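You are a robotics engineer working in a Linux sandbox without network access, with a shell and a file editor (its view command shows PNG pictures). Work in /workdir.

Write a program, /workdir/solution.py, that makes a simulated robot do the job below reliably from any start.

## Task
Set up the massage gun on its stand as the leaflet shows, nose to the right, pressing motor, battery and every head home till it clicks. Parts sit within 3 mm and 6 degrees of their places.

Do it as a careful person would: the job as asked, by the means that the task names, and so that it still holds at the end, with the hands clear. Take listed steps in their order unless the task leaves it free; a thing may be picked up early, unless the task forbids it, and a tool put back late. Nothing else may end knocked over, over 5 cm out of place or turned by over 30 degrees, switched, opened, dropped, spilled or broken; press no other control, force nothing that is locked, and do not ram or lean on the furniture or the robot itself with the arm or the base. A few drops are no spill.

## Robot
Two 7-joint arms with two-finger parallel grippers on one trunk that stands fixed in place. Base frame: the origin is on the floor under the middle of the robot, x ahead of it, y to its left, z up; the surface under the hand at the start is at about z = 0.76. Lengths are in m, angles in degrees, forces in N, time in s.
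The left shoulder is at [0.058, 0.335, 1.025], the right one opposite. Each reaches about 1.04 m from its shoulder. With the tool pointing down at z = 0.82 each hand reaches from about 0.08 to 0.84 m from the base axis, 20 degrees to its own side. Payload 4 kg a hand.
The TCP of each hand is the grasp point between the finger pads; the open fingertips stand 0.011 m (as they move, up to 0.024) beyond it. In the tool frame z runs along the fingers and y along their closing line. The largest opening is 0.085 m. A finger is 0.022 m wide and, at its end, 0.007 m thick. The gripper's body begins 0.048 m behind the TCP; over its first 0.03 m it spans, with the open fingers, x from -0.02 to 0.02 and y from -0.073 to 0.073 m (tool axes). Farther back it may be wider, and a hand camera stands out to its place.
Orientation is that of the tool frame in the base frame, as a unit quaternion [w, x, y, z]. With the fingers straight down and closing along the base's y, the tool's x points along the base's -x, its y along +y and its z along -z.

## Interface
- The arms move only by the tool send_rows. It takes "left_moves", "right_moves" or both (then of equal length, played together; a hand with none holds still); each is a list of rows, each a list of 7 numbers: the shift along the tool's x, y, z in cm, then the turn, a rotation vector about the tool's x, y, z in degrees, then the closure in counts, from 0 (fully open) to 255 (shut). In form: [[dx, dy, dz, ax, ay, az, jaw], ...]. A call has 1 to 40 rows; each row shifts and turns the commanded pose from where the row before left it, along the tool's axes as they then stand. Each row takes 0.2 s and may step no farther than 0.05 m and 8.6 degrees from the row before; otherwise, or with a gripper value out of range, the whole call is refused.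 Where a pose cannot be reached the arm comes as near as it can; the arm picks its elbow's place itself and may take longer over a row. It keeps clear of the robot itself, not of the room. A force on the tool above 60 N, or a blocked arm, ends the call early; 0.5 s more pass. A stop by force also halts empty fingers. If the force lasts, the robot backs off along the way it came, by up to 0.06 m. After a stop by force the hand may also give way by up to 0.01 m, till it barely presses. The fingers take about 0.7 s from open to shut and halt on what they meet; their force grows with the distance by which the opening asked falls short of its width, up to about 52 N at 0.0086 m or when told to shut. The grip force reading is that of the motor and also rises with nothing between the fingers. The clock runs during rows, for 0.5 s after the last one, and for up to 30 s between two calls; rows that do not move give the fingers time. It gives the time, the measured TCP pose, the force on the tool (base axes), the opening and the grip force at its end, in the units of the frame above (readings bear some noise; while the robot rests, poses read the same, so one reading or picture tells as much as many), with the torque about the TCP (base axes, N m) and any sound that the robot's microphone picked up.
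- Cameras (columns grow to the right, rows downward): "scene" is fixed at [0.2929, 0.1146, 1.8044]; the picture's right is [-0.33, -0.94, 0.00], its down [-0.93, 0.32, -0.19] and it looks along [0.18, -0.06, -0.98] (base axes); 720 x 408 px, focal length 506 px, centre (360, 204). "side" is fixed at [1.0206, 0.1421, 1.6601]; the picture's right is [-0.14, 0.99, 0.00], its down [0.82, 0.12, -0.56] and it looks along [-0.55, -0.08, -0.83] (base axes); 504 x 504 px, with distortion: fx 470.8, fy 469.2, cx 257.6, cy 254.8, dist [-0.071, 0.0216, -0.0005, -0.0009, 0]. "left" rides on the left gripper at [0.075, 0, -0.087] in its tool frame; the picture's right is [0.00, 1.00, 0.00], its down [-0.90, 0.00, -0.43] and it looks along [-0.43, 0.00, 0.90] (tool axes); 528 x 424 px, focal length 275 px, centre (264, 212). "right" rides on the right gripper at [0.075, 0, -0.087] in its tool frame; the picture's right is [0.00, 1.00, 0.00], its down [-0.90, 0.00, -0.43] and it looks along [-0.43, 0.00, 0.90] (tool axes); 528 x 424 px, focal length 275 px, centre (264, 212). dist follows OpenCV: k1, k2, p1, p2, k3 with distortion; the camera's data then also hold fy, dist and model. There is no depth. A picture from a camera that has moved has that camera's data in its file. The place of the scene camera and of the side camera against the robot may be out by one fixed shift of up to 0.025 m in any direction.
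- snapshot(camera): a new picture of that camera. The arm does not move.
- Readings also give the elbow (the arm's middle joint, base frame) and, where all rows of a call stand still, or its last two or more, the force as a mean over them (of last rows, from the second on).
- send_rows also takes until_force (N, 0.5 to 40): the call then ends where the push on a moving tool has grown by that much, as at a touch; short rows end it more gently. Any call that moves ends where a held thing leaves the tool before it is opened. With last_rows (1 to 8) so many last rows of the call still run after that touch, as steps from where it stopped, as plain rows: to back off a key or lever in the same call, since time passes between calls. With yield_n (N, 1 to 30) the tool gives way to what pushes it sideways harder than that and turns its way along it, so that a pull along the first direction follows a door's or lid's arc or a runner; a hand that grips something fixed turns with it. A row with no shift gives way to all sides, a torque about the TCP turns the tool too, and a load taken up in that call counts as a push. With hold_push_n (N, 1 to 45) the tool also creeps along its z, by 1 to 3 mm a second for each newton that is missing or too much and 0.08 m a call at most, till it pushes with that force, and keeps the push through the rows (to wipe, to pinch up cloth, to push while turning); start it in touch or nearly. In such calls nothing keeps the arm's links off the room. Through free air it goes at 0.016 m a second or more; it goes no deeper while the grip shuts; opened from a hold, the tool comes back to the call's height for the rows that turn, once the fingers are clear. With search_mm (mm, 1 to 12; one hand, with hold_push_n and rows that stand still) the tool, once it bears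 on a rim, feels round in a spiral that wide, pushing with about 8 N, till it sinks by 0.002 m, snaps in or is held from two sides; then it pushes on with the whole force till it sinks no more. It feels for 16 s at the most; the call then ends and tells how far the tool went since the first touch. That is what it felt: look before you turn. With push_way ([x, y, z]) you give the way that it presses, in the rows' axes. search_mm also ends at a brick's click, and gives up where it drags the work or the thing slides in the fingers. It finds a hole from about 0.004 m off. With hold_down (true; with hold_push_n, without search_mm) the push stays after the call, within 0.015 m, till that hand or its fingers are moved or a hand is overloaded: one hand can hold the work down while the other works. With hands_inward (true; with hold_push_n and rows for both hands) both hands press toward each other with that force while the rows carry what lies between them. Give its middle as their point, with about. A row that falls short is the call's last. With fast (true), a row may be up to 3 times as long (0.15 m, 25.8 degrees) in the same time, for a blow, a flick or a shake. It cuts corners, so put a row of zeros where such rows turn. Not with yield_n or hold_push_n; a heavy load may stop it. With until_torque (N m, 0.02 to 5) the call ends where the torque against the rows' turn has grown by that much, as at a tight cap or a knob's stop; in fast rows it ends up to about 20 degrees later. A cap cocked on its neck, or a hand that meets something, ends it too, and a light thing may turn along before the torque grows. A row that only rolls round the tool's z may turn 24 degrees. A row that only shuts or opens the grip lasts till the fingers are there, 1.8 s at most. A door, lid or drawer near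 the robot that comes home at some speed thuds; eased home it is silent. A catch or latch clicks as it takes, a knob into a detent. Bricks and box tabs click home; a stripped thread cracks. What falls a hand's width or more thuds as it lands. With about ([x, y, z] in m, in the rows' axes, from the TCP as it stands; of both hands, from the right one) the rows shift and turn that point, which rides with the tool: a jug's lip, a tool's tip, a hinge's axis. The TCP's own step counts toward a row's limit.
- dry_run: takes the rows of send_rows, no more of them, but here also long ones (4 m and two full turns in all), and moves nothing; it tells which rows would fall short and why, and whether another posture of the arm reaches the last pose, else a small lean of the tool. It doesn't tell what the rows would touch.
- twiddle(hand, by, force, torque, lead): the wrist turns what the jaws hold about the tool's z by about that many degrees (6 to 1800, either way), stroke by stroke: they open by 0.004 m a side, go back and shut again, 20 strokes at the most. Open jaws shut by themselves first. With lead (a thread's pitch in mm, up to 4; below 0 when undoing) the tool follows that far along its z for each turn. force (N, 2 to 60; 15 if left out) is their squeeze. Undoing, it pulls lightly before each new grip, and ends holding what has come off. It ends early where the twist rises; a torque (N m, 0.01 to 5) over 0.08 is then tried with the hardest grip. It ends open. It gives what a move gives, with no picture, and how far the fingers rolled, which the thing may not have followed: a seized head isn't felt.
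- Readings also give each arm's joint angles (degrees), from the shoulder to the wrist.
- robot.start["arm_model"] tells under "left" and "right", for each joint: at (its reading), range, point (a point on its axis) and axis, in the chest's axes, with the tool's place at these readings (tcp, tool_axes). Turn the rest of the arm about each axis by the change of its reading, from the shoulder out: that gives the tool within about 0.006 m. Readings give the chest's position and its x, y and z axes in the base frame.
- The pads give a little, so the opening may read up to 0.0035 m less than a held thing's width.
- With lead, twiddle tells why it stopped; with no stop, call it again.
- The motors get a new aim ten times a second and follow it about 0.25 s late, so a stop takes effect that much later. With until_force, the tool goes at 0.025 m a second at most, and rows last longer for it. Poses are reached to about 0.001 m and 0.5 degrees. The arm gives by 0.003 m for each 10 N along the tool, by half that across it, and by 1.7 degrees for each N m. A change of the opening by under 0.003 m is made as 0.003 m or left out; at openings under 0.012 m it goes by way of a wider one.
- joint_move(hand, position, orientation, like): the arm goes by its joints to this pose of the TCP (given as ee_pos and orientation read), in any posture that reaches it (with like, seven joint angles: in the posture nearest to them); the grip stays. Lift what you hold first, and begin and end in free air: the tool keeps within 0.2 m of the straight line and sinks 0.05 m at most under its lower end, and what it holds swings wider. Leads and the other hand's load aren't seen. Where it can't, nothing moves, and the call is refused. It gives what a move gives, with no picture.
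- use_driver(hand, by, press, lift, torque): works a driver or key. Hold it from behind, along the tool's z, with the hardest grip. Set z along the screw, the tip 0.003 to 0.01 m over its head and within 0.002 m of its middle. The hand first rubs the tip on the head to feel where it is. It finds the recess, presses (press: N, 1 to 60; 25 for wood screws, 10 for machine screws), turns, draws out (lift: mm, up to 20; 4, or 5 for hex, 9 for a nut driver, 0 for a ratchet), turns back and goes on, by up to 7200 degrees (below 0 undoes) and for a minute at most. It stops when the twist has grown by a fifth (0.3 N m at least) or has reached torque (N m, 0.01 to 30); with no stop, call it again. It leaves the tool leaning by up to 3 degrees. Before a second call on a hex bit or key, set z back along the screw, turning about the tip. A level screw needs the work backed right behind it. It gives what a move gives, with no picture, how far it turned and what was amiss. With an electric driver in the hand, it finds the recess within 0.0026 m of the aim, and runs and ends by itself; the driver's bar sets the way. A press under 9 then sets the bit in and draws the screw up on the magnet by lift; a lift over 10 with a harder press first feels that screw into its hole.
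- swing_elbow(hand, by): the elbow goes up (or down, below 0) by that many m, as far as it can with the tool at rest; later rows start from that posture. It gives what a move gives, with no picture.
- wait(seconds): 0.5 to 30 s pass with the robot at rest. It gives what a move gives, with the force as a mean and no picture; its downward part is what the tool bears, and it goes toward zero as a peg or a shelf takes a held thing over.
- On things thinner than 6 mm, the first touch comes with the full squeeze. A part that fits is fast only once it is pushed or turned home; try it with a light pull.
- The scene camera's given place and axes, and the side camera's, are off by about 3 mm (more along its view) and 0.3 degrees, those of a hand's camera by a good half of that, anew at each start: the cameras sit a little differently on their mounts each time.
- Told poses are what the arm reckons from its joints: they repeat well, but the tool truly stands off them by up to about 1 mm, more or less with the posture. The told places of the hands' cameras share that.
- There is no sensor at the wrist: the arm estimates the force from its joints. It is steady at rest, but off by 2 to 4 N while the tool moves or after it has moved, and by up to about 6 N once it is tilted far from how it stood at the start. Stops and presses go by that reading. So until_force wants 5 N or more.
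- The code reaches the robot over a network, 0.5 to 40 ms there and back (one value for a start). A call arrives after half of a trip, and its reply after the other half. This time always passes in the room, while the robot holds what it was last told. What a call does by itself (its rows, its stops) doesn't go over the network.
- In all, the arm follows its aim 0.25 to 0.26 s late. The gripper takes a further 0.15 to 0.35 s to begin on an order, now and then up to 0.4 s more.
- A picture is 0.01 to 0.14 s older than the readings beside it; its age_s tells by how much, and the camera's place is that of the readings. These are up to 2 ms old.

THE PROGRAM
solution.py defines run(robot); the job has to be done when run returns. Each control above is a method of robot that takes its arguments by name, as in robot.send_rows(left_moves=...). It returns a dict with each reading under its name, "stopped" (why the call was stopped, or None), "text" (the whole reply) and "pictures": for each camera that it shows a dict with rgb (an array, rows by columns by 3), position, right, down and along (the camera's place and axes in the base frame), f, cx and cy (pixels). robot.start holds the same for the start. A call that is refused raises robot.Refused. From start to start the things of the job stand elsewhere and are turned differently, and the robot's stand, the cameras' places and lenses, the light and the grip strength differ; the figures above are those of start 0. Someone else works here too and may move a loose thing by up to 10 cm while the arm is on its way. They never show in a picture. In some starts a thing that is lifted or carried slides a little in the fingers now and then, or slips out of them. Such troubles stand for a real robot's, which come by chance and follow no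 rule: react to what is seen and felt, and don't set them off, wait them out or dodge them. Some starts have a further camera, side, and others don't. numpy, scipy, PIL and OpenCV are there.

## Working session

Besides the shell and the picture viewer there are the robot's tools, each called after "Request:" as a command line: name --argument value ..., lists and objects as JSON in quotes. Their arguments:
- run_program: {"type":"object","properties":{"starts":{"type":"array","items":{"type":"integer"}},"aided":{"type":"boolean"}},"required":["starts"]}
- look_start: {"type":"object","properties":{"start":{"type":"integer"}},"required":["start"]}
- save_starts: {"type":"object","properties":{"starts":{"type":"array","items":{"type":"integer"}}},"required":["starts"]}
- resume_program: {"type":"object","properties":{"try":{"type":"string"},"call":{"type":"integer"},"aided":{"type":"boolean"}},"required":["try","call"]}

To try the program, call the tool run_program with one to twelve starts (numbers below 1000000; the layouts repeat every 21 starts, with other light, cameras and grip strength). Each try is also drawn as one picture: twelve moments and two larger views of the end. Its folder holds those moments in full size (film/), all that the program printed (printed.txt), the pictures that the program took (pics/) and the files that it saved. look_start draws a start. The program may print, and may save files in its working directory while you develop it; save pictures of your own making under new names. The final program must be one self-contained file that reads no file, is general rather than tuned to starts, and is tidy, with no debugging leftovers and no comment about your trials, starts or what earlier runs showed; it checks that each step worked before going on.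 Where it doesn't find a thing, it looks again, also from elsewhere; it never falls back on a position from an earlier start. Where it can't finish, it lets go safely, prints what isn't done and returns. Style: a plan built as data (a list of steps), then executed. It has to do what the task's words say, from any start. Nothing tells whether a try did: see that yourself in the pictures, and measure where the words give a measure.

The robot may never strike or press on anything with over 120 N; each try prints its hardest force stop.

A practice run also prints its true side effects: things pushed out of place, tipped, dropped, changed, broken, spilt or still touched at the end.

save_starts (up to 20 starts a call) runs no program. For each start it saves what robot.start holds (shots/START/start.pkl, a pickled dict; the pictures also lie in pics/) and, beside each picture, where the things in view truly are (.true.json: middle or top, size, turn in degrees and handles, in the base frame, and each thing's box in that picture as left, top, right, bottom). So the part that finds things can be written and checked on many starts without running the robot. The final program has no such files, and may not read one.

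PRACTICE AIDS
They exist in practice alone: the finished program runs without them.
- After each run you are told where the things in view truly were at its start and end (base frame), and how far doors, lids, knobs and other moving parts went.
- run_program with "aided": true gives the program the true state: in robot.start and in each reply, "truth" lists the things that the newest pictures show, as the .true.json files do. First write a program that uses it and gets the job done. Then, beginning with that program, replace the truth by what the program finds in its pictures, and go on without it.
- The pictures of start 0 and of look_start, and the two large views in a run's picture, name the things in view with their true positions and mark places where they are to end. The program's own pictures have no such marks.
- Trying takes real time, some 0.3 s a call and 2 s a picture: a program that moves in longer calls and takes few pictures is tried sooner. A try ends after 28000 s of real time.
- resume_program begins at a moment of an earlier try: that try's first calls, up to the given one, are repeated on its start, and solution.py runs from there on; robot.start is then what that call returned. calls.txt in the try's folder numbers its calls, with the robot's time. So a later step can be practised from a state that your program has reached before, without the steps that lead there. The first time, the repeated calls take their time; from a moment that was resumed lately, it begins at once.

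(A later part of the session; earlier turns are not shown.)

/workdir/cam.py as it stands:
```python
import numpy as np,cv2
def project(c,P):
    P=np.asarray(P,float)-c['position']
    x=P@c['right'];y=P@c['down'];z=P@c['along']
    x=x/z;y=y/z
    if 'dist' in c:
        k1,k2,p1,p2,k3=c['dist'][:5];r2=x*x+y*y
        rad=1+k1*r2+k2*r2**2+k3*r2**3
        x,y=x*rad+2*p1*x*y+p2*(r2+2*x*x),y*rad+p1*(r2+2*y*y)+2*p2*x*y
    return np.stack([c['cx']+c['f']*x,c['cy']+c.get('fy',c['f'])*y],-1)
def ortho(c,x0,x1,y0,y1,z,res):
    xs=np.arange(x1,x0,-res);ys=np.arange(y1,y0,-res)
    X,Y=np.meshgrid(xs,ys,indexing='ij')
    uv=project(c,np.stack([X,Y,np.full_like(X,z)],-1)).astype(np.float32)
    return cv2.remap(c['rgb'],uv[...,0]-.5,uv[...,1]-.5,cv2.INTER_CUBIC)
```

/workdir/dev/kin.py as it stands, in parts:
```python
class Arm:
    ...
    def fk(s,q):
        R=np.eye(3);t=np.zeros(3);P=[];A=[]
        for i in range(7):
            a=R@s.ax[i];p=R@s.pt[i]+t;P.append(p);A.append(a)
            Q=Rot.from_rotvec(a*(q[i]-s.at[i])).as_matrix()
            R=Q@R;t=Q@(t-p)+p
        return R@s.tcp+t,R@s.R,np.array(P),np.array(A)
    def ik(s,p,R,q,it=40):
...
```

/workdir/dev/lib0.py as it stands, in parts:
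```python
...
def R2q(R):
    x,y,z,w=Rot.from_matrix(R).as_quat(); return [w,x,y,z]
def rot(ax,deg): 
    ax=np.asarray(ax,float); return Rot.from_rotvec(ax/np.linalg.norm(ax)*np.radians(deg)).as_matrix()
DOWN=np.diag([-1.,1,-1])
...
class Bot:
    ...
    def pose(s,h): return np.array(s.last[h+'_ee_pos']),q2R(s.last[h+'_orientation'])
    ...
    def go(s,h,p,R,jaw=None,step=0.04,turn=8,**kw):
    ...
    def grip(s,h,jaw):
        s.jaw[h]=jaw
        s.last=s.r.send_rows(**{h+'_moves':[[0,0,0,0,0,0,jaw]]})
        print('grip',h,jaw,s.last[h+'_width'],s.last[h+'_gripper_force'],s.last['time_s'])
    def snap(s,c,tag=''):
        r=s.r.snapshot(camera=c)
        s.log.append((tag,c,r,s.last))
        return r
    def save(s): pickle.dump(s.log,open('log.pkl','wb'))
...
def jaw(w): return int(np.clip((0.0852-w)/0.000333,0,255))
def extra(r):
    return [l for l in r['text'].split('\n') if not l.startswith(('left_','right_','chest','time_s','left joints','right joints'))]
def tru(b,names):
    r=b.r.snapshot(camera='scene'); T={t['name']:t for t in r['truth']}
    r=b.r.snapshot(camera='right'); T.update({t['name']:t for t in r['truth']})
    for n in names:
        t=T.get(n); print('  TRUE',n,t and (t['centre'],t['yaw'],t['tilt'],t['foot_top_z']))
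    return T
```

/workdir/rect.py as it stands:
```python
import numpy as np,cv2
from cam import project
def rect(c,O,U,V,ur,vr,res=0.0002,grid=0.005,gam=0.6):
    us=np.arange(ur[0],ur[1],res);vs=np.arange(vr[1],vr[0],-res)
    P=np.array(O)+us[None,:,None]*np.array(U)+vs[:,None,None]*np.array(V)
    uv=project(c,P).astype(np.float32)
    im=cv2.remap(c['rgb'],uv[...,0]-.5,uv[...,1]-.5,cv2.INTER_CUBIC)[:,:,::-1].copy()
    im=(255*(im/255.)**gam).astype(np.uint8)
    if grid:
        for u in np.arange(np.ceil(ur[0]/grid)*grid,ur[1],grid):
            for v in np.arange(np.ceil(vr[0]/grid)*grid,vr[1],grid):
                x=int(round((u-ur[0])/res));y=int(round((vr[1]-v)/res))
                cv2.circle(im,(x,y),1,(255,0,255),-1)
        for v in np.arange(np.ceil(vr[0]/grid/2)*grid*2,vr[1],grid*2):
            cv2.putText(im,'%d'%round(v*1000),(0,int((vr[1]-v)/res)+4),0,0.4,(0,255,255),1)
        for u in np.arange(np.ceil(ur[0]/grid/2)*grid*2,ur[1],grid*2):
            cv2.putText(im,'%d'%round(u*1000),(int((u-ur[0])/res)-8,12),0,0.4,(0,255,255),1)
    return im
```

```bash
cd /workdir
cat > dev/e5.py <<'E'
def run(robot):
    b=Bot(robot)
    T={t['name']:t for t in robot.start['truth']}
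    A={h:Arm(robot.start['arm_model'][h],np.array(robot.start['chest position'])) for h in ('left','right')}
    def show(tag,h):
        r=b.last; print(tag,r['time_s'],r[h+'_ee_pos'],'F',r[h+'_contact_force'],'M',r[h+'_moment'],'w',r[h+'_width'],'q',r[h+'_joint angles'],r['stopped'],extra(r))
    def jm(h,p,R,q0=None):
        q,e=A[h].ik(np.array(p),R,np.radians(q0 if q0 is not None else b.last[h+'_joint angles']),200)
        print('like',np.degrees(q).round(1),round(e,4))
        b.last=robot.joint_move(hand=h,position=list(map(float,p)),orientation=list(map(float,R2q(R))),like=np.degrees(q).tolist()); show('jm',h)
        print('   fk err',(A[h].fk(np.radians(b.last[h+'_joint angles']))[0]-b.pose(h)[0])*1000)
    def sh(h,d,n=1,zeros=0,**kw):
        R=b.pose(h)[1]
        b.last=robot.send_rows(**{h+'_moves':[[*map(float,R.T@np.array(d)/10/n),0,0,0,b.jaw[h]]]*n+[[0,0,0,0,0,0,b.jaw[h]]]*zeros},**kw); show('sh %s %s'%(d,kw),h)
    h='right'
    jm(h,[0.5,-0.4,1.05],DOWN,[60,40,70,80,-30,80,60])
    sh(h,[0,0,0]); sh(h,[0,0,-100],4); sh(h,[0,0,0])
    for d in ([0.3,0,0],[0.3,0,0],[0,0.5,0],[0,0,0.5],[-0.5,-0.5,0]): sh(h,d)
    sh(h,[0,0,100],4)
    jm(h,[0.45,-0.45,1.05],rot(Y,-45)@DOWN,[0,30,0,90,0,60,180])
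    jm(h,[0.45,-0.45,1.05],rot(Y,-45)@rot(Z,180)@DOWN,[0,30,0,90,0,60,0])
    sh(h,[50,0,-50],4)
    print(robot.dry_run(right_moves=[[0,0,5,0,0,0,0],[0,0,60,0,0,0,0]]))
    jm(h,[0.45,-0.5,1.1],DOWN,[0,20,0,90,0,70,150])
    # stand
    h='left'
    t=T['gun stand']; c=np.array(t['centre']); Rs=rot(Z,t['yaw']); 
    g=c+Rs@[-0.04,0.064,0]; g[2]=0.808
    R=rot(Z,t['yaw']-180)@DOWN
    jm(h,[g[0],g[1],0.95],R,[0,40,-30,70,20,70,-120])
    b.grip(h,jaw(0.03)); b.go(h,g+[0,0,0.04],R); b.snap(h); b.go(h,g,R); b.grip(h,255); show('held',h)
    sh(h,[0,0,15],2); tru(b,['gun stand']); b.snap('side')
    P=b.pose(h)[0]; R=b.pose(h)[1]; C=np.array([c[0],c[1],0]); C1=np.array([0.672,0.076,0])
    sgn=1 if b.last[h+'_joint angles'][6]>0 else -1
    tot=(-90-t['yaw'])%360 if sgn>0 else -((t['yaw']+90)%360)
    rows=[];p0,R0=P,R
    for k in range(1,39):
        Q=rot(Z,tot*k/38); p1=Q@(P-C)+C+(C1-C)*min(1,k/8); R1=Q@R
        rows+=b.rows(p0,R0,p1,R1,255); p0,R0=p1,R1
    print(robot.dry_run(left_moves=rows)['text'])
    for k in (0,19):
        b.last=robot.send_rows(left_moves=rows[k:k+19]); show('turned',h); tru(b,['gun stand']); b.snap('side')
    sh(h,[0,0,-18],4,until_force=12)
    b.grip(h,jaw(0.03)); show('open',h); sh(h,[0,0,100],4); tru(b,['gun stand'])
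    # a head, pressed with the different calls
    T2=tru(b,['gun stand']); t=T2['gun stand']; S=np.array(t['centre'])+[0,0,0.016]; Rs=rot(Z,t['yaw'])
    c=np.array(T['cushion head']['centre']); R=rot(Y,-30)@DOWN
    jm(h,[c[0],c[1],0.97],R,[-20,30,-40,90,20,70,160]); b.grip(h,jaw(0.06))
    p=np.array([c[0],c[1],0.83])-R[:,2]*0.012
    b.go(h,p+[0,0,0.04],R); b.go(h,p,R); b.grip(h,255); off=b.pose(h)[0]-[c[0],c[1],0.78]; sh(h,[0,0,100],4)
    p=S+Rs@[0.125,-0.035,0]+off
    b.go(h,p+[0,0,0.06],R); b.go(h,p+[0,0,0.005],R); b.go(h,p+[0,0,0.004],R); print('rim',p)
    sh(h,[0,0,-14],4,until_force=6)
    down=list(map(float,R.T@[0,0,-1]))
    sh(h,[0,0,0],5,hold_push_n=8,search_mm=4,push_way=down)
    sh(h,[0,0,0],5,hold_push_n=15,push_way=down)
    sh(h,[0,0,0],5,hold_push_n=30,push_way=down)
    sh(h,[0,0,0],3); sh(h,[0,0,5],1,2); sh(h,[0,0,5],1,2); 
    b.grip(h,jaw(0.06)); show('open',h); sh(h,[0,0,0],3); sh(h,[0,0,50],2); tru(b,['cushion head','gun stand'])
    b.save()
E
cat dev/lib0.py dev/kin.py dev/e5.py > solution.py
```

```text
(no output)
```

Request:
run_program --starts '[10]' --aided true

```text
start 10: the program ran to its end; ended at 123 s after 62 calls; force stops 0; side effects: none; picture: runs/008_start10/film.png
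truly, at the start (base frame, m): gun stand middle [0.665, 0.087, 0.79], turned 106.0 degrees; gun handle middle [0.598, -0.117, 0.836], turned 10.0 degrees; gun motor middle [0.62, 0.336, 0.819], turned -90.0 degrees; spare battery middle [0.772, -0.206, 0.793], turned 85.0 degrees; flat head middle [0.732, -0.139, 0.789], turned -126.0 degrees; bullet head middle [0.654, -0.176, 0.786], turned 162.0 degrees; fork head middle [0.566, -0.213, 0.775], turned 158.0 degrees; wedge head middle [0.698, 0.366, 0.814], turned 0.0 degrees; thumb head middle [0.773, 0.286, 0.814], turned 0.0 degrees; cushion head middle [0.698, 0.286, 0.812], turned 0.0 degrees; ball head middle [0.773, 0.366, 0.818], turned 0.0 degrees; drying board middle [0.697, 0.076, 0.779], turned -90.0 degrees; red gym shorts middle [0.702, 0.566, 0.79], its own corners (two of the hem, then the upper outer ends) [[0.658, 0.454, 0.785], [0.631, 0.568, 0.761], [0.778, 0.602, 0.762], [0.678, 0.432, 0.767]], the middle of its top edge [0.825, 0.532, 0.776], 19% lying open
truly, at the end (base frame, m): gun stand middle [0.709, 0.051, 0.79], turned -60.0 degrees; gun handle middle [0.602, -0.111, 0.836], turned 9.0 degrees; gun motor middle [0.633, 0.342, 0.819], turned -92.0 degrees; spare battery middle [0.773, -0.203, 0.793], turned 84.0 degrees; flat head middle [0.732, -0.148, 0.788], turned -132.0 degrees; bullet head middle [0.656, -0.17, 0.786], turned 158.0 degrees; fork head middle [0.566, -0.213, 0.775], turned 158.0 degrees; wedge head middle [0.713, 0.371, 0.814], turned -2.0 degrees; thumb head middle [0.784, 0.289, 0.814], turned -1.0 degrees; cushion head middle [0.754, -0.072, 0.838], turned -4.0 degrees; ball head middle [0.787, 0.369, 0.818], turned -2.0 degrees; grey latch tongue middle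 [0.827, -0.096, 0.904], turned to 0.0 degrees (shut 0.0, open 20.0); A-marked box front latch middle [0.837, -0.096, 0.911], turned to 165.0 degrees (shut 0.0, open 165.0); drying board middle [0.704, 0.081, 0.779], turned -92.0 degrees; A-marked box middle [0.977, -0.085, 0.848], turned 4.0 degrees; massage gun leaflet middle [0.972, 0.302, 0.893], turned -90.0 degrees
truly, parts that move: grey latch tongue turns from 0 (shut) to 20 (open) degrees: 0 at the start, 0 to 0 on the way, 0 at the end; A-marked box front latch turns from 0 (shut) to 165 (open) degrees: 165 at the start, 165 to 165 on the way, 165 at the end; kitchen scale tare button slides from 0 (shut) to 2 (open) mm: -0 at the start, -0 to -0 on the way, -0 at the end
err [0.2109 0.1532 0.4   ] [-0.0297  0.0929  0.1107] None t 94.1 F [-1.3, -3.6, -1.5] q [30.8, 60.9, -19.6, 48.8, 44.4, 54.0, 121.5] []
rim [ 0.7357 -0.0738  0.8665]
sh [0, 0, -14] {'until_force': 6} 95.4 [0.7357, -0.0735, 0.866] F [-1.4, -1.8, -0.4] M [0.23, -0.11, 0.19] w 0.0365 q [30.8, 61.2, -19.5, 49.1, 44.5, 53.5, 121.2] stopped in row 4 (left hand): the force on the tool changed by as much as was asked; the commanded pose now lies on the row's line, as far along as the tool got ["stopped in row 4 (left hand): the force on the tool changed by as much as was asked; the commanded pose now lies on the row's line, as far along as the tool got"]
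sh [0, 0, 0] {'hold_push_n': 8, 'search_mm': 4, 'push_way': [0.49999999999999994, 0.0, 0.8660254037844387]} 112.5 [0.7362, -0.0725, 0.8653] F [-0.5, -1.7, 7.2] M [0.57, -0.41, 0.44] w 0.036 q [30.7, 60.5, -18.8, 51.2, 45.1, 51.2, 120.6] None ['the left tool went since the first touch: [0.0005, 0.001, -0.0007]']
sh [0, 0, 0] {'hold_push_n': 15, 'push_way': [0.49999999999999994, 0.0, 0.8660254037844387]} 114.0 [0.736, -0.0729, 0.8652] F [-5.6, 1.1, 14.8] M [0.65, -0.54, 0.39] w 0.036 q [31.2, 60.7, -18.4, 50.7, 45.2, 51.7, 119.7] None []
sh [0, 0, 0] {'hold_push_n': 30, 'push_way': [0.49999999999999994, 0.0, 0.8660254037844387]} 115.5 [0.7377, -0.0735, 0.8648] F [-7.9, 3.0, 29.1] M [0.62, -0.5, 0.4] w 0.036 q [31.4, 60.4, -17.6, 51.8, 45.9, 50.2, 118.0] None []
sh [0, 0, 0] {} 116.7 [0.7378, -0.0735, 0.8647] F [-7.6, 2.8, 28.8] M [0.62, -0.52, 0.4] w 0.036 q [31.5, 60.4, -17.5, 51.8, 45.9, 50.2, 118.0] None []
sh [0, 0, 5] {} 117.8 [0.7381, -0.0737, 0.8648] F [-5.1, 1.8, 23.8] M [0.6, -0.58, 0.4] w 0.036 q [31.5, 60.5, -17.6, 51.5, 45.8, 50.5, 118.2] None []
sh [0, 0, 5] {} 118.9 [0.7385, -0.0737, 0.8649] F [-2.6, 0.5, 18.7] M [0.52, -0.61, 0.36] w 0.036 q [31.4, 60.6, -17.8, 51.2, 45.6, 50.7, 118.6] None []
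grip left 75 0.0605 0.1 120.5
open 120.5 [0.7389, -0.0738, 0.8648] F [-1.4, -2.5, -1.7] M [0.28, -0.26, 0.34] w 0.0605 q [31.4, 60.6, -17.8, 51.1, 45.5, 50.8, 118.6] None []
sh [0, 0, 0] {} 121.6 [0.7389, -0.0738, 0.8647] F [-1.4, -2.5, -1.7] M [0.29, -0.27, 0.34] w 0.0605 q [31.4, 60.6, -17.8, 51.1, 45.5, 50.8, 118.6] None []
sh [0, 0, 50] {} 122.7 [0.7345, -0.0737, 0.8931] F [-1.0, -1.8, 0.2] M [0.22, -0.16, 0.14] w 0.0605 q [30.8, 59.5, -20.1, 47.6, 43.2, 56.1, 123.3] None []
  TRUE cushion head ([0.754, -0.072, 0.838], -4.0, 0, [0.806, 0.87])
  TRUE gun stand ([0.709, 0.051, 0.79], -60.0, 0, [0.774, 0.806])
```

```bash
cd /workdir; cut -c1-520 runs/008_start10/printed.txt | sed 's/^\(go.*\) F .*/\1/' | head -50 
```

```text
like [-35.7  24.  -40.5  81.4  15.5  80.3 175. ] 0.0002
jm 16.4 [0.5, -0.4004, 1.0496] F [1.5, -0.6, 0.6] M [0.08, 0.46, 0.16] w 0.0851 q [-36.0, 24.3, -41.0, 81.2, 15.8, 80.6, 174.9] None []
   fk err [-0.0687 -0.3133 -0.0372]
sh [0, 0, 0] {} 17.1 [0.5, -0.4004, 1.0496] F [1.6, -0.7, 0.6] M [0.09, 0.47, 0.16] w 0.0851 q [-35.9, 24.3, -41.0, 81.2, 15.8, 80.6, 174.9] None []
sh [0, 0, -100] {} 18.4 [0.5008, -0.4002, 0.95] F [2.2, 0.2, 0.8] M [-0.09, 0.4, -0.07] w 0.0851 q [-36.8, 30.4, -42.2, 93.3, 21.9, 65.3, 169.1] None []
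sh [0, 0, 0] {} 19.1 [0.5004, -0.4003, 0.9503] F [2.1, 0.2, 0.6] M [-0.12, 0.4, -0.03] w 0.0851 q [-36.9, 30.2, -42.2, 93.4, 21.8, 65.2, 169.2] None []
sh [0.3, 0, 0] {} 19.8 [0.5004, -0.4003, 0.9503] F [2.1, 0.2, 0.6] M [-0.13, 0.39, -0.05] w 0.0851 q [-36.9, 30.2, -42.2, 93.4, 21.8, 65.2, 169.2] None []
sh [0.3, 0, 0] {} 20.6 [0.5004, -0.4003, 0.9503] F [2.0, 0.2, 0.6] M [-0.11, 0.38, -0.04] w 0.0851 q [-36.9, 30.2, -42.2, 93.4, 21.8, 65.2, 169.2] None []
sh [0, 0.5, 0] {} 21.2 [0.501, -0.3994, 0.9502] F [2.2, 0.0, 0.8] M [-0.13, 0.38, -0.05] w 0.0851 q [-36.7, 30.3, -42.2, 93.3, 21.9, 65.2, 169.0] None []
sh [0, 0, 0.5] {} 21.9 [0.501, -0.3994, 0.9501] F [2.1, 0.1, 0.8] M [-0.13, 0.37, -0.05] w 0.0851 q [-36.7, 30.3, -42.2, 93.3, 21.9, 65.2, 169.1] None []
sh [-0.5, -0.5, 0] {} 22.7 [0.5005, -0.4002, 0.9498] F [1.9, 0.3, 0.7] M [-0.17, 0.4, -0.01] w 0.0851 q [-36.9, 30.2, -42.2, 93.4, 21.8, 65.2, 169.2] None []
sh [0, 0, 100] {} 24.0 [0.5002, -0.3999, 1.0515] F [0.9, 1.9, 1.6] M [-0.13, 0.34, 0.13] w 0.0851 q [-38.2, 24.9, -44.9, 81.2, 17.6, 80.9, 173.3] None []
like [ 47.8 -25.2  60.1 132.1  28.3  18.3 175. ] 0.0002
jm 29.3 [0.4503, -0.4498, 1.0498] F [2.6, -1.2, -0.9] M [0.18, 0.35, 0.27] w 0.0851 q [52.5, -28.6, 61.0, 131.9, 40.5, 21.3, 162.9] None []
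   fk err [ 0.3371 -0.6084  0.6995]
like [-11.8  -8.4  20.6 131.4 -51.   25.9  74. ] 0.0
jm 34.6 [0.4501, -0.4506, 1.05] F [2.7, -0.5, -1.0] M [0.13, 0.31, 0.08] w 0.0851 q [-9.7, -8.5, 22.7, 131.3, -50.7, 25.9, 74.2] None []
   fk err [ 0.1245 -0.1833  0.378 ]
sh [50, 0, -50] {} 35.9 [0.5004, -0.4506, 0.9998] F [2.1, 0.6, -0.2] M [-0.13, 0.3, -0.04] w 0.0851 q [-5.1, 4.2, 25.3, 132.2, -83.4, 22.3, 103.9] None []
{'stopped': None, 'text': 'right hand would fall short: row 2 (row 2: joint 4 at its end (1 is at the shoulder); short by 0.006 m and 0.0 degrees; no clear posture reaches the last pose from here)', 'right hand would fall short': 'row 2 (row 2: joint 4 at its end (1 is at the shoulder); short by 0.006 m and 0.0 degrees; no clear posture reaches the last pose from here)', 'truth': [{'name': 'gun stand', 'centre': [0.665, 0.087, 0.79], 'size': [0.304, 0.144, 0.032], 'yaw': 106.0, 'tilt': 0, 'foot_top_z': [0.774, 0.80
like [-66.2  31.9 -75.9  76.9  30.9  93.8 175. ] 0.0002
jm 42.4 [0.4496, -0.5001, 1.1001] F [2.0, -0.7, -1.3] M [0.28, 0.62, 0.04] w 0.0851 q [-66.2, 31.9, -75.8, 76.8, 30.8, 94.0, 175.0] None []
   fk err [-0.2484  0.2439  0.209 ]
like [  19.6   51.2  -24.1   47.7   18.7   84.  -143.3] 0.0001
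jm 58.2 [0.6142, 0.0305, 0.9505] F [-1.6, -1.6, -0.4] M [0.28, -0.09, 0.0] w 0.0851 q [21.3, 50.7, -19.4, 47.5, 15.0, 83.7, -141.5] None []
   fk err [ 0.5308 -0.005  -0.1364]
grip left 165 0.0304 0.0 59.8
go left [0.6145 0.0309 0.848 ] err [ 0.1953 -0.5087 -0.2   ] [-0.1605 -0.0226  0.2602] None t 60.9
go left [0.6145 0.0309 0.808 ] err [-0.3047  0.4913 -0.2   ] [ 0.0689  0.0915 -0.1522] None t 61.7
grip left 255 0.0144 48.8 63.0
held 63.0 [0.6132, 0.0311, 0.8076] F [-5.2, -2.4, 0.0] M [0.8, -0.28, 0.13] w 0.0144 q [20.0, 57.9, -19.6, 60.1, 18.2, 64.8, -144.6] None []
sh [0, 0, 15] {} 63.9 [0.6126, 0.0321, 0.8128] F [-1.8, -3.6, -18.1] M [-0.03, 0.18, -0.21] w 0.0144 q [19.6, 58.2, -20.0, 58.6, 17.4, 67.0, -143.2] None []
  TRUE gun stand ([0.664, 0.088, 0.793], 106.0, 2, [0.774, 0.811])
every row is in reach
turned 68.4 [0.6294, 0.1398, 0.8214] F [0.3, 0.9, -14.3] M [1.21, -0.48, 0.82] w 0.0208 q [2.3, 57.1, -39.2, 68.9, 39.4, 66.5, -54.0] None []
  TRUE gun stand ([0.69, 0.097, 0.794], 24.0, 3, [0.774, 0.814])
turned 72.7 [0.7425, 0.1144, 0.8265] F [3.5, -2.7, -12.3] M [-0.03, -0.42, 1.66] w 0.0285 q [7.1, 73.9, -55.0, 31.3, 53.6, 84.1, 54.8] None []
  TRUE gun stand ([0.707, 0.051, 0.794], -59.0, 3, [0.774, 0.813])
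sh [0, 0, -18] {'until_force': 12} 74.3 [0.7445, 0.1153, 0.8201] F [1.4, -2.0, -10.2] M [0.12, 0.05, 1.35] w 0.0269 q [8.1, 75.1, -54.2, 28.4, 52.8, 85.2, 54.1] stopped in row 4 (left hand): the force on the tool changed by as much as was asked; the commanded pose now lies on the row's line, as far along as the tool got ["stopped in row 4 (left hand): the force on the tool changed by as much as was asked; the commanded pose now lies on the row's line, as far along as the tool got"]
grip left 165 0.0301 0.1 76.2
open 76.2 [0.7442, 0.1153, 0.8205] F [-1.1, -0.9, -0.3] M [0.28, -0.03, 0.1] w 0.0301 q [8.0, 75.0, -54.0, 28.5, 52.6, 85.1, 54.1] None []
sh [0, 0, 100] {} 77.6 [0.7433, 0.1146, 0.9213] F [-1.4, -1.3, -0.4] M [0.36, -0.19, -0.08] w 0.0296 q [13.9, 71.2, -52.3, 12.2, 50.9, 98.4, 63.5] None []
  TRUE gun stand ([0.709, 0.051, 0.79], -60.0, 0, [0.774, 0.806])
  TRUE gun stand ([0.709, 0.051, 0.79], -60.0, 0, [0.774, 0.806])
like [-14.1  33.6 -30.8  88.1  35.9  36.4 147.6] 0.0
jm 82.5 [0.6978, 0.2858, 0.9702] F [-1.9, -2.5, -1.1] M [0.32, -0.17, 0.09] w 0.0296 q [-14.7, 33.8, -31.7, 88.1, 36.3, 36.4, 147.3] None []
   fk err [ 0.0684 -0.9204 -0.2608]
grip left 75 0.0595 0.0 83.8
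go left [0.692  0.286  0.8804] err [-0.5     0.1     0.6077] [ 0.1403 -0.1285 -0.081 ] None t 84.9
go left [0.692  0.286  0.8404] err [ 0.3    -0.3    -0.5923] [ 0.1403 -0.1285 -0.081 ] None t 85.8
```

```bash
cd /workdir
python3 -c "
import pickle,cv2,numpy as np
from rect import *
L=pickle.load(open('runs/006_start15/log.pkl','rb'))
P=[l[2]['pictures'][l[1]] for l in L]
L5=pickle.load(open('runs/005_start15/log.pkl','rb'))
D={t:r['pictures'][c] for t,c,r in L5}
a=rect(P[7],[0.595,0.085,0.798],[0,-1,0],[1,0,0],(.16,.35),(-.125,.125),res=0.0004,grid=0.01)
b=rect(D['cushion head above'],[0.595,0.085,0.798],[0,-1,0],[1,0,0],(-.35,-.16),(-.125,.125),res=0.0004,grid=0.01)
c=rect(D['gun motor lifted'],[0.595,0.085,0.786],[0,-1,0],[1,0,0],(-.35,-.16),(-.125,.125),res=0.0004,grid=0.01)
d=rect(D['gun motor side90'],[0.595,0.085,0.786],[0,-1,0],[1,0,0],(-.35,-.16),(-.125,.125),res=0.0004,grid=0.01)
top=np.hstack([x[:625,:475] for x in (a,b,d)])
S=pickle.load(open('shots/2/start.pkl','rb'))['pictures']
S2=pickle.load(open('shots/8/start.pkl','rb'))['pictures']
e=rect(S['scene'],[0.873,-0.174,0.937],[0,-1,0],[1,0,0],(-.14,.14),(-.2,.17),res=0.0006,grid=0.02)[:600,:466]
f=rect(S['scene'],[0.873,-0.174,0.76],[0,-1,0],[1,0,0],(-.14,.14),(-.2,.17),res=0.0006,grid=0.02)[:600,:466]
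g=rect(S['scene'],[0,0,0.74],[0,-1,0],[1,0,0],(-.5,.5),(-.4,.8),res=0.002,grid=0.05)[:600,:493]
cv2.imwrite('v/a.png',np.vstack([top,np.hstack([e,f,g])]))
"
```

```text
(no output)
```

View /workdir/v/a.png

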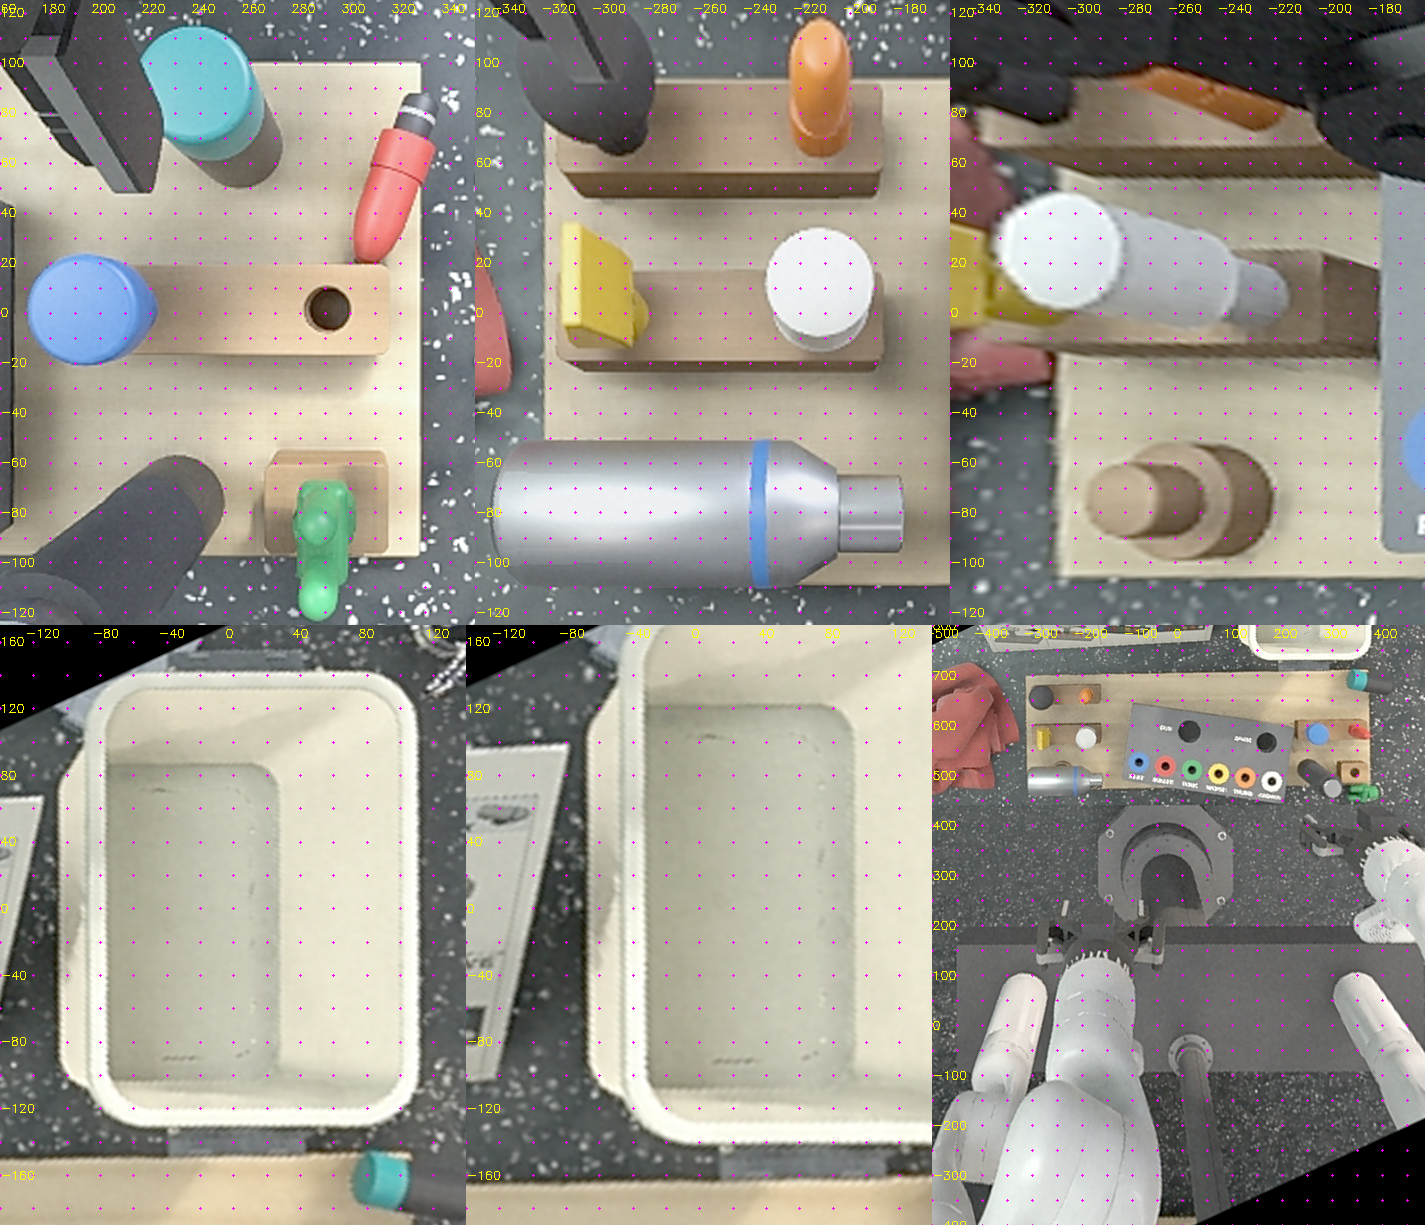

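```bash
cd /workdir; ls; ls dev runs; cat dev/lib0.py; cat dev/kin.py
```

```text
cam.py
dev
pics
rect.py
runs
shots
solution.py
start0
tr.py
v
dev:
e1.py
e2.py
e3.py
e4.py
e5.py
kin.py
lib0.py

runs:
003_start11
004_start17
005_start15
006_start15
007_start15
008_start10
import numpy as np, pickle, time
from scipy.spatial.transform import Rotation as Rot
np.set_printoptions(precision=4,suppress=True,linewidth=200)
def q2R(q): return Rot.from_quat([q[1],q[2],q[3],q[0]]).as_matrix()
def R2q(R):
    x,y,z,w=Rot.from_matrix(R).as_quat(); return [w,x,y,z]
def rot(ax,deg): 
    ax=np.asarray(ax,float); return Rot.from_rotvec(ax/np.linalg.norm(ax)*np.radians(deg)).as_matrix()
DOWN=np.diag([-1.,1,-1])
X,Y,Z=np.eye(3)
class Bot:
    def __init__(s,robot):
        s.r=robot; s.last=robot.start; s.jaw={'left':0,'right':0}; s.log=[]
    def pose(s,h): return np.array(s.last[h+'_ee_pos']),q2R(s.last[h+'_orientation'])
    def rows(s,p0,R0,p1,R1,jaw,step=0.04,turn=8):
        rv=Rot.from_matrix(R0.T@R1).as_rotvec()
        n=int(max(1,np.ceil(np.linalg.norm(p1-p0)/step),np.ceil(np.degrees(np.linalg.norm(rv))/turn)))
        out=[];R=R0
        for i in range(n):
            d=R.T@(p1-p0)/n
            out.append([*(d*100),*np.degrees(rv/n),jaw]); R=R@Rot.from_rotvec(rv/n).as_matrix()
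        return [[float(v) for v in r] for r in out]
    def go(s,h,p,R,jaw=None,step=0.04,turn=8,**kw):
        if jaw is not None: s.jaw[h]=jaw
        p=np.array(p,float)
        rows=s.rows(*s.pose(h),p,R,s.jaw[h],step,turn)
        for i in range(0,len(rows),40):
            s.last=s.r.send_rows(**{h+'_moves':rows[i:i+40]},**kw)
        p1,R1=s.pose(h)
        print('go',h,p,'err',(p1-p)*1000,np.degrees(Rot.from_matrix(R1@R.T).as_rotvec()),s.last['stopped'],'t',s.last['time_s'],'F',s.last[h+'_contact_force'],'q',s.last[h+'_joint angles'],list(s.last.get('pictures',{})))
        return s.last
    def grip(s,h,jaw):
        s.jaw[h]=jaw
        s.last=s.r.send_rows(**{h+'_moves':[[0,0,0,0,0,0,jaw]]})
        print('grip',h,jaw,s.last[h+'_width'],s.last[h+'_gripper_force'],s.last['time_s'])
    def snap(s,c,tag=''):
        r=s.r.snapshot(camera=c)
        s.log.append((tag,c,r,s.last))
        return r
    def save(s): pickle.dump(s.log,open('log.pkl','wb'))
    def lookat(s,h,target,R,dist):
        along=R@np.array([-0.431,0,0.902])
        cam=np.array(target)-along*dist
        return s.go(h,cam-R@np.array([0.075,0,-0.087]),R)
def jaw(w): return int(np.clip((0.0852-w)/0.000333,0,255))
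def extra(r):
    return [l for l in r['text'].split('\n') if not l.startswith(('left_','right_','chest','time_s','left joints','right joints'))]
def tru(b,names):
    r=b.r.snapshot(camera='scene'); T={t['name']:t for t in r['truth']}
    r=b.r.snapshot(camera='right'); T.update({t['name']:t for t in r['truth']})
    for n in names:
        t=T.get(n); print('  TRUE',n,t and (t['centre'],t['yaw'],t['tilt'],t['foot_top_z']))
    return T
class Arm:
    def __init__(s,m,chest):
        s.at=np.radians(m['at']); s.lim=np.radians(m['range']); s.pt=np.array(m['point'])+chest
        s.ax=np.array(m['axis']); s.ax/=np.linalg.norm(s.ax,axis=1)[:,None]
        s.tcp=np.array(m['tcp'])+chest; s.R=Rot.from_matrix(np.array(m['tool_axes']).T).as_matrix()
    def fk(s,q):
        R=np.eye(3);t=np.zeros(3);P=[];A=[]
        for i in range(7):
            a=R@s.ax[i];p=R@s.pt[i]+t;P.append(p);A.append(a)
            Q=Rot.from_rotvec(a*(q[i]-s.at[i])).as_matrix()
            R=Q@R;t=Q@(t-p)+p
        return R@s.tcp+t,R@s.R,np.array(P),np.array(A)
    def ik(s,p,R,q,it=40):
        q=q.copy()
        for i in range(it):
            p1,R1,P,A=s.fk(q)
            e=np.r_[p-p1,0.3*Rot.from_matrix(R@R1.T).as_rotvec()]
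            if np.linalg.norm(e)<2e-4: break
            J=np.vstack([np.cross(A,p1-P).T,0.3*A.T])
            dq=J.T@np.linalg.solve(J@J.T+1e-4*np.eye(6),e)
            dq*=min(1,0.3/np.abs(dq).max())
            q=np.clip(q+dq,s.lim[:,0],s.lim[:,1])
        return q,np.linalg.norm(e)
def frame(z,xhint):
    z=np.array(z,float);z/=np.linalg.norm(z);x=np.array(xhint,float);x-=z*(x@z);x/=np.linalg.norm(x)
    return np.column_stack([x,np.cross(z,x),z])
```

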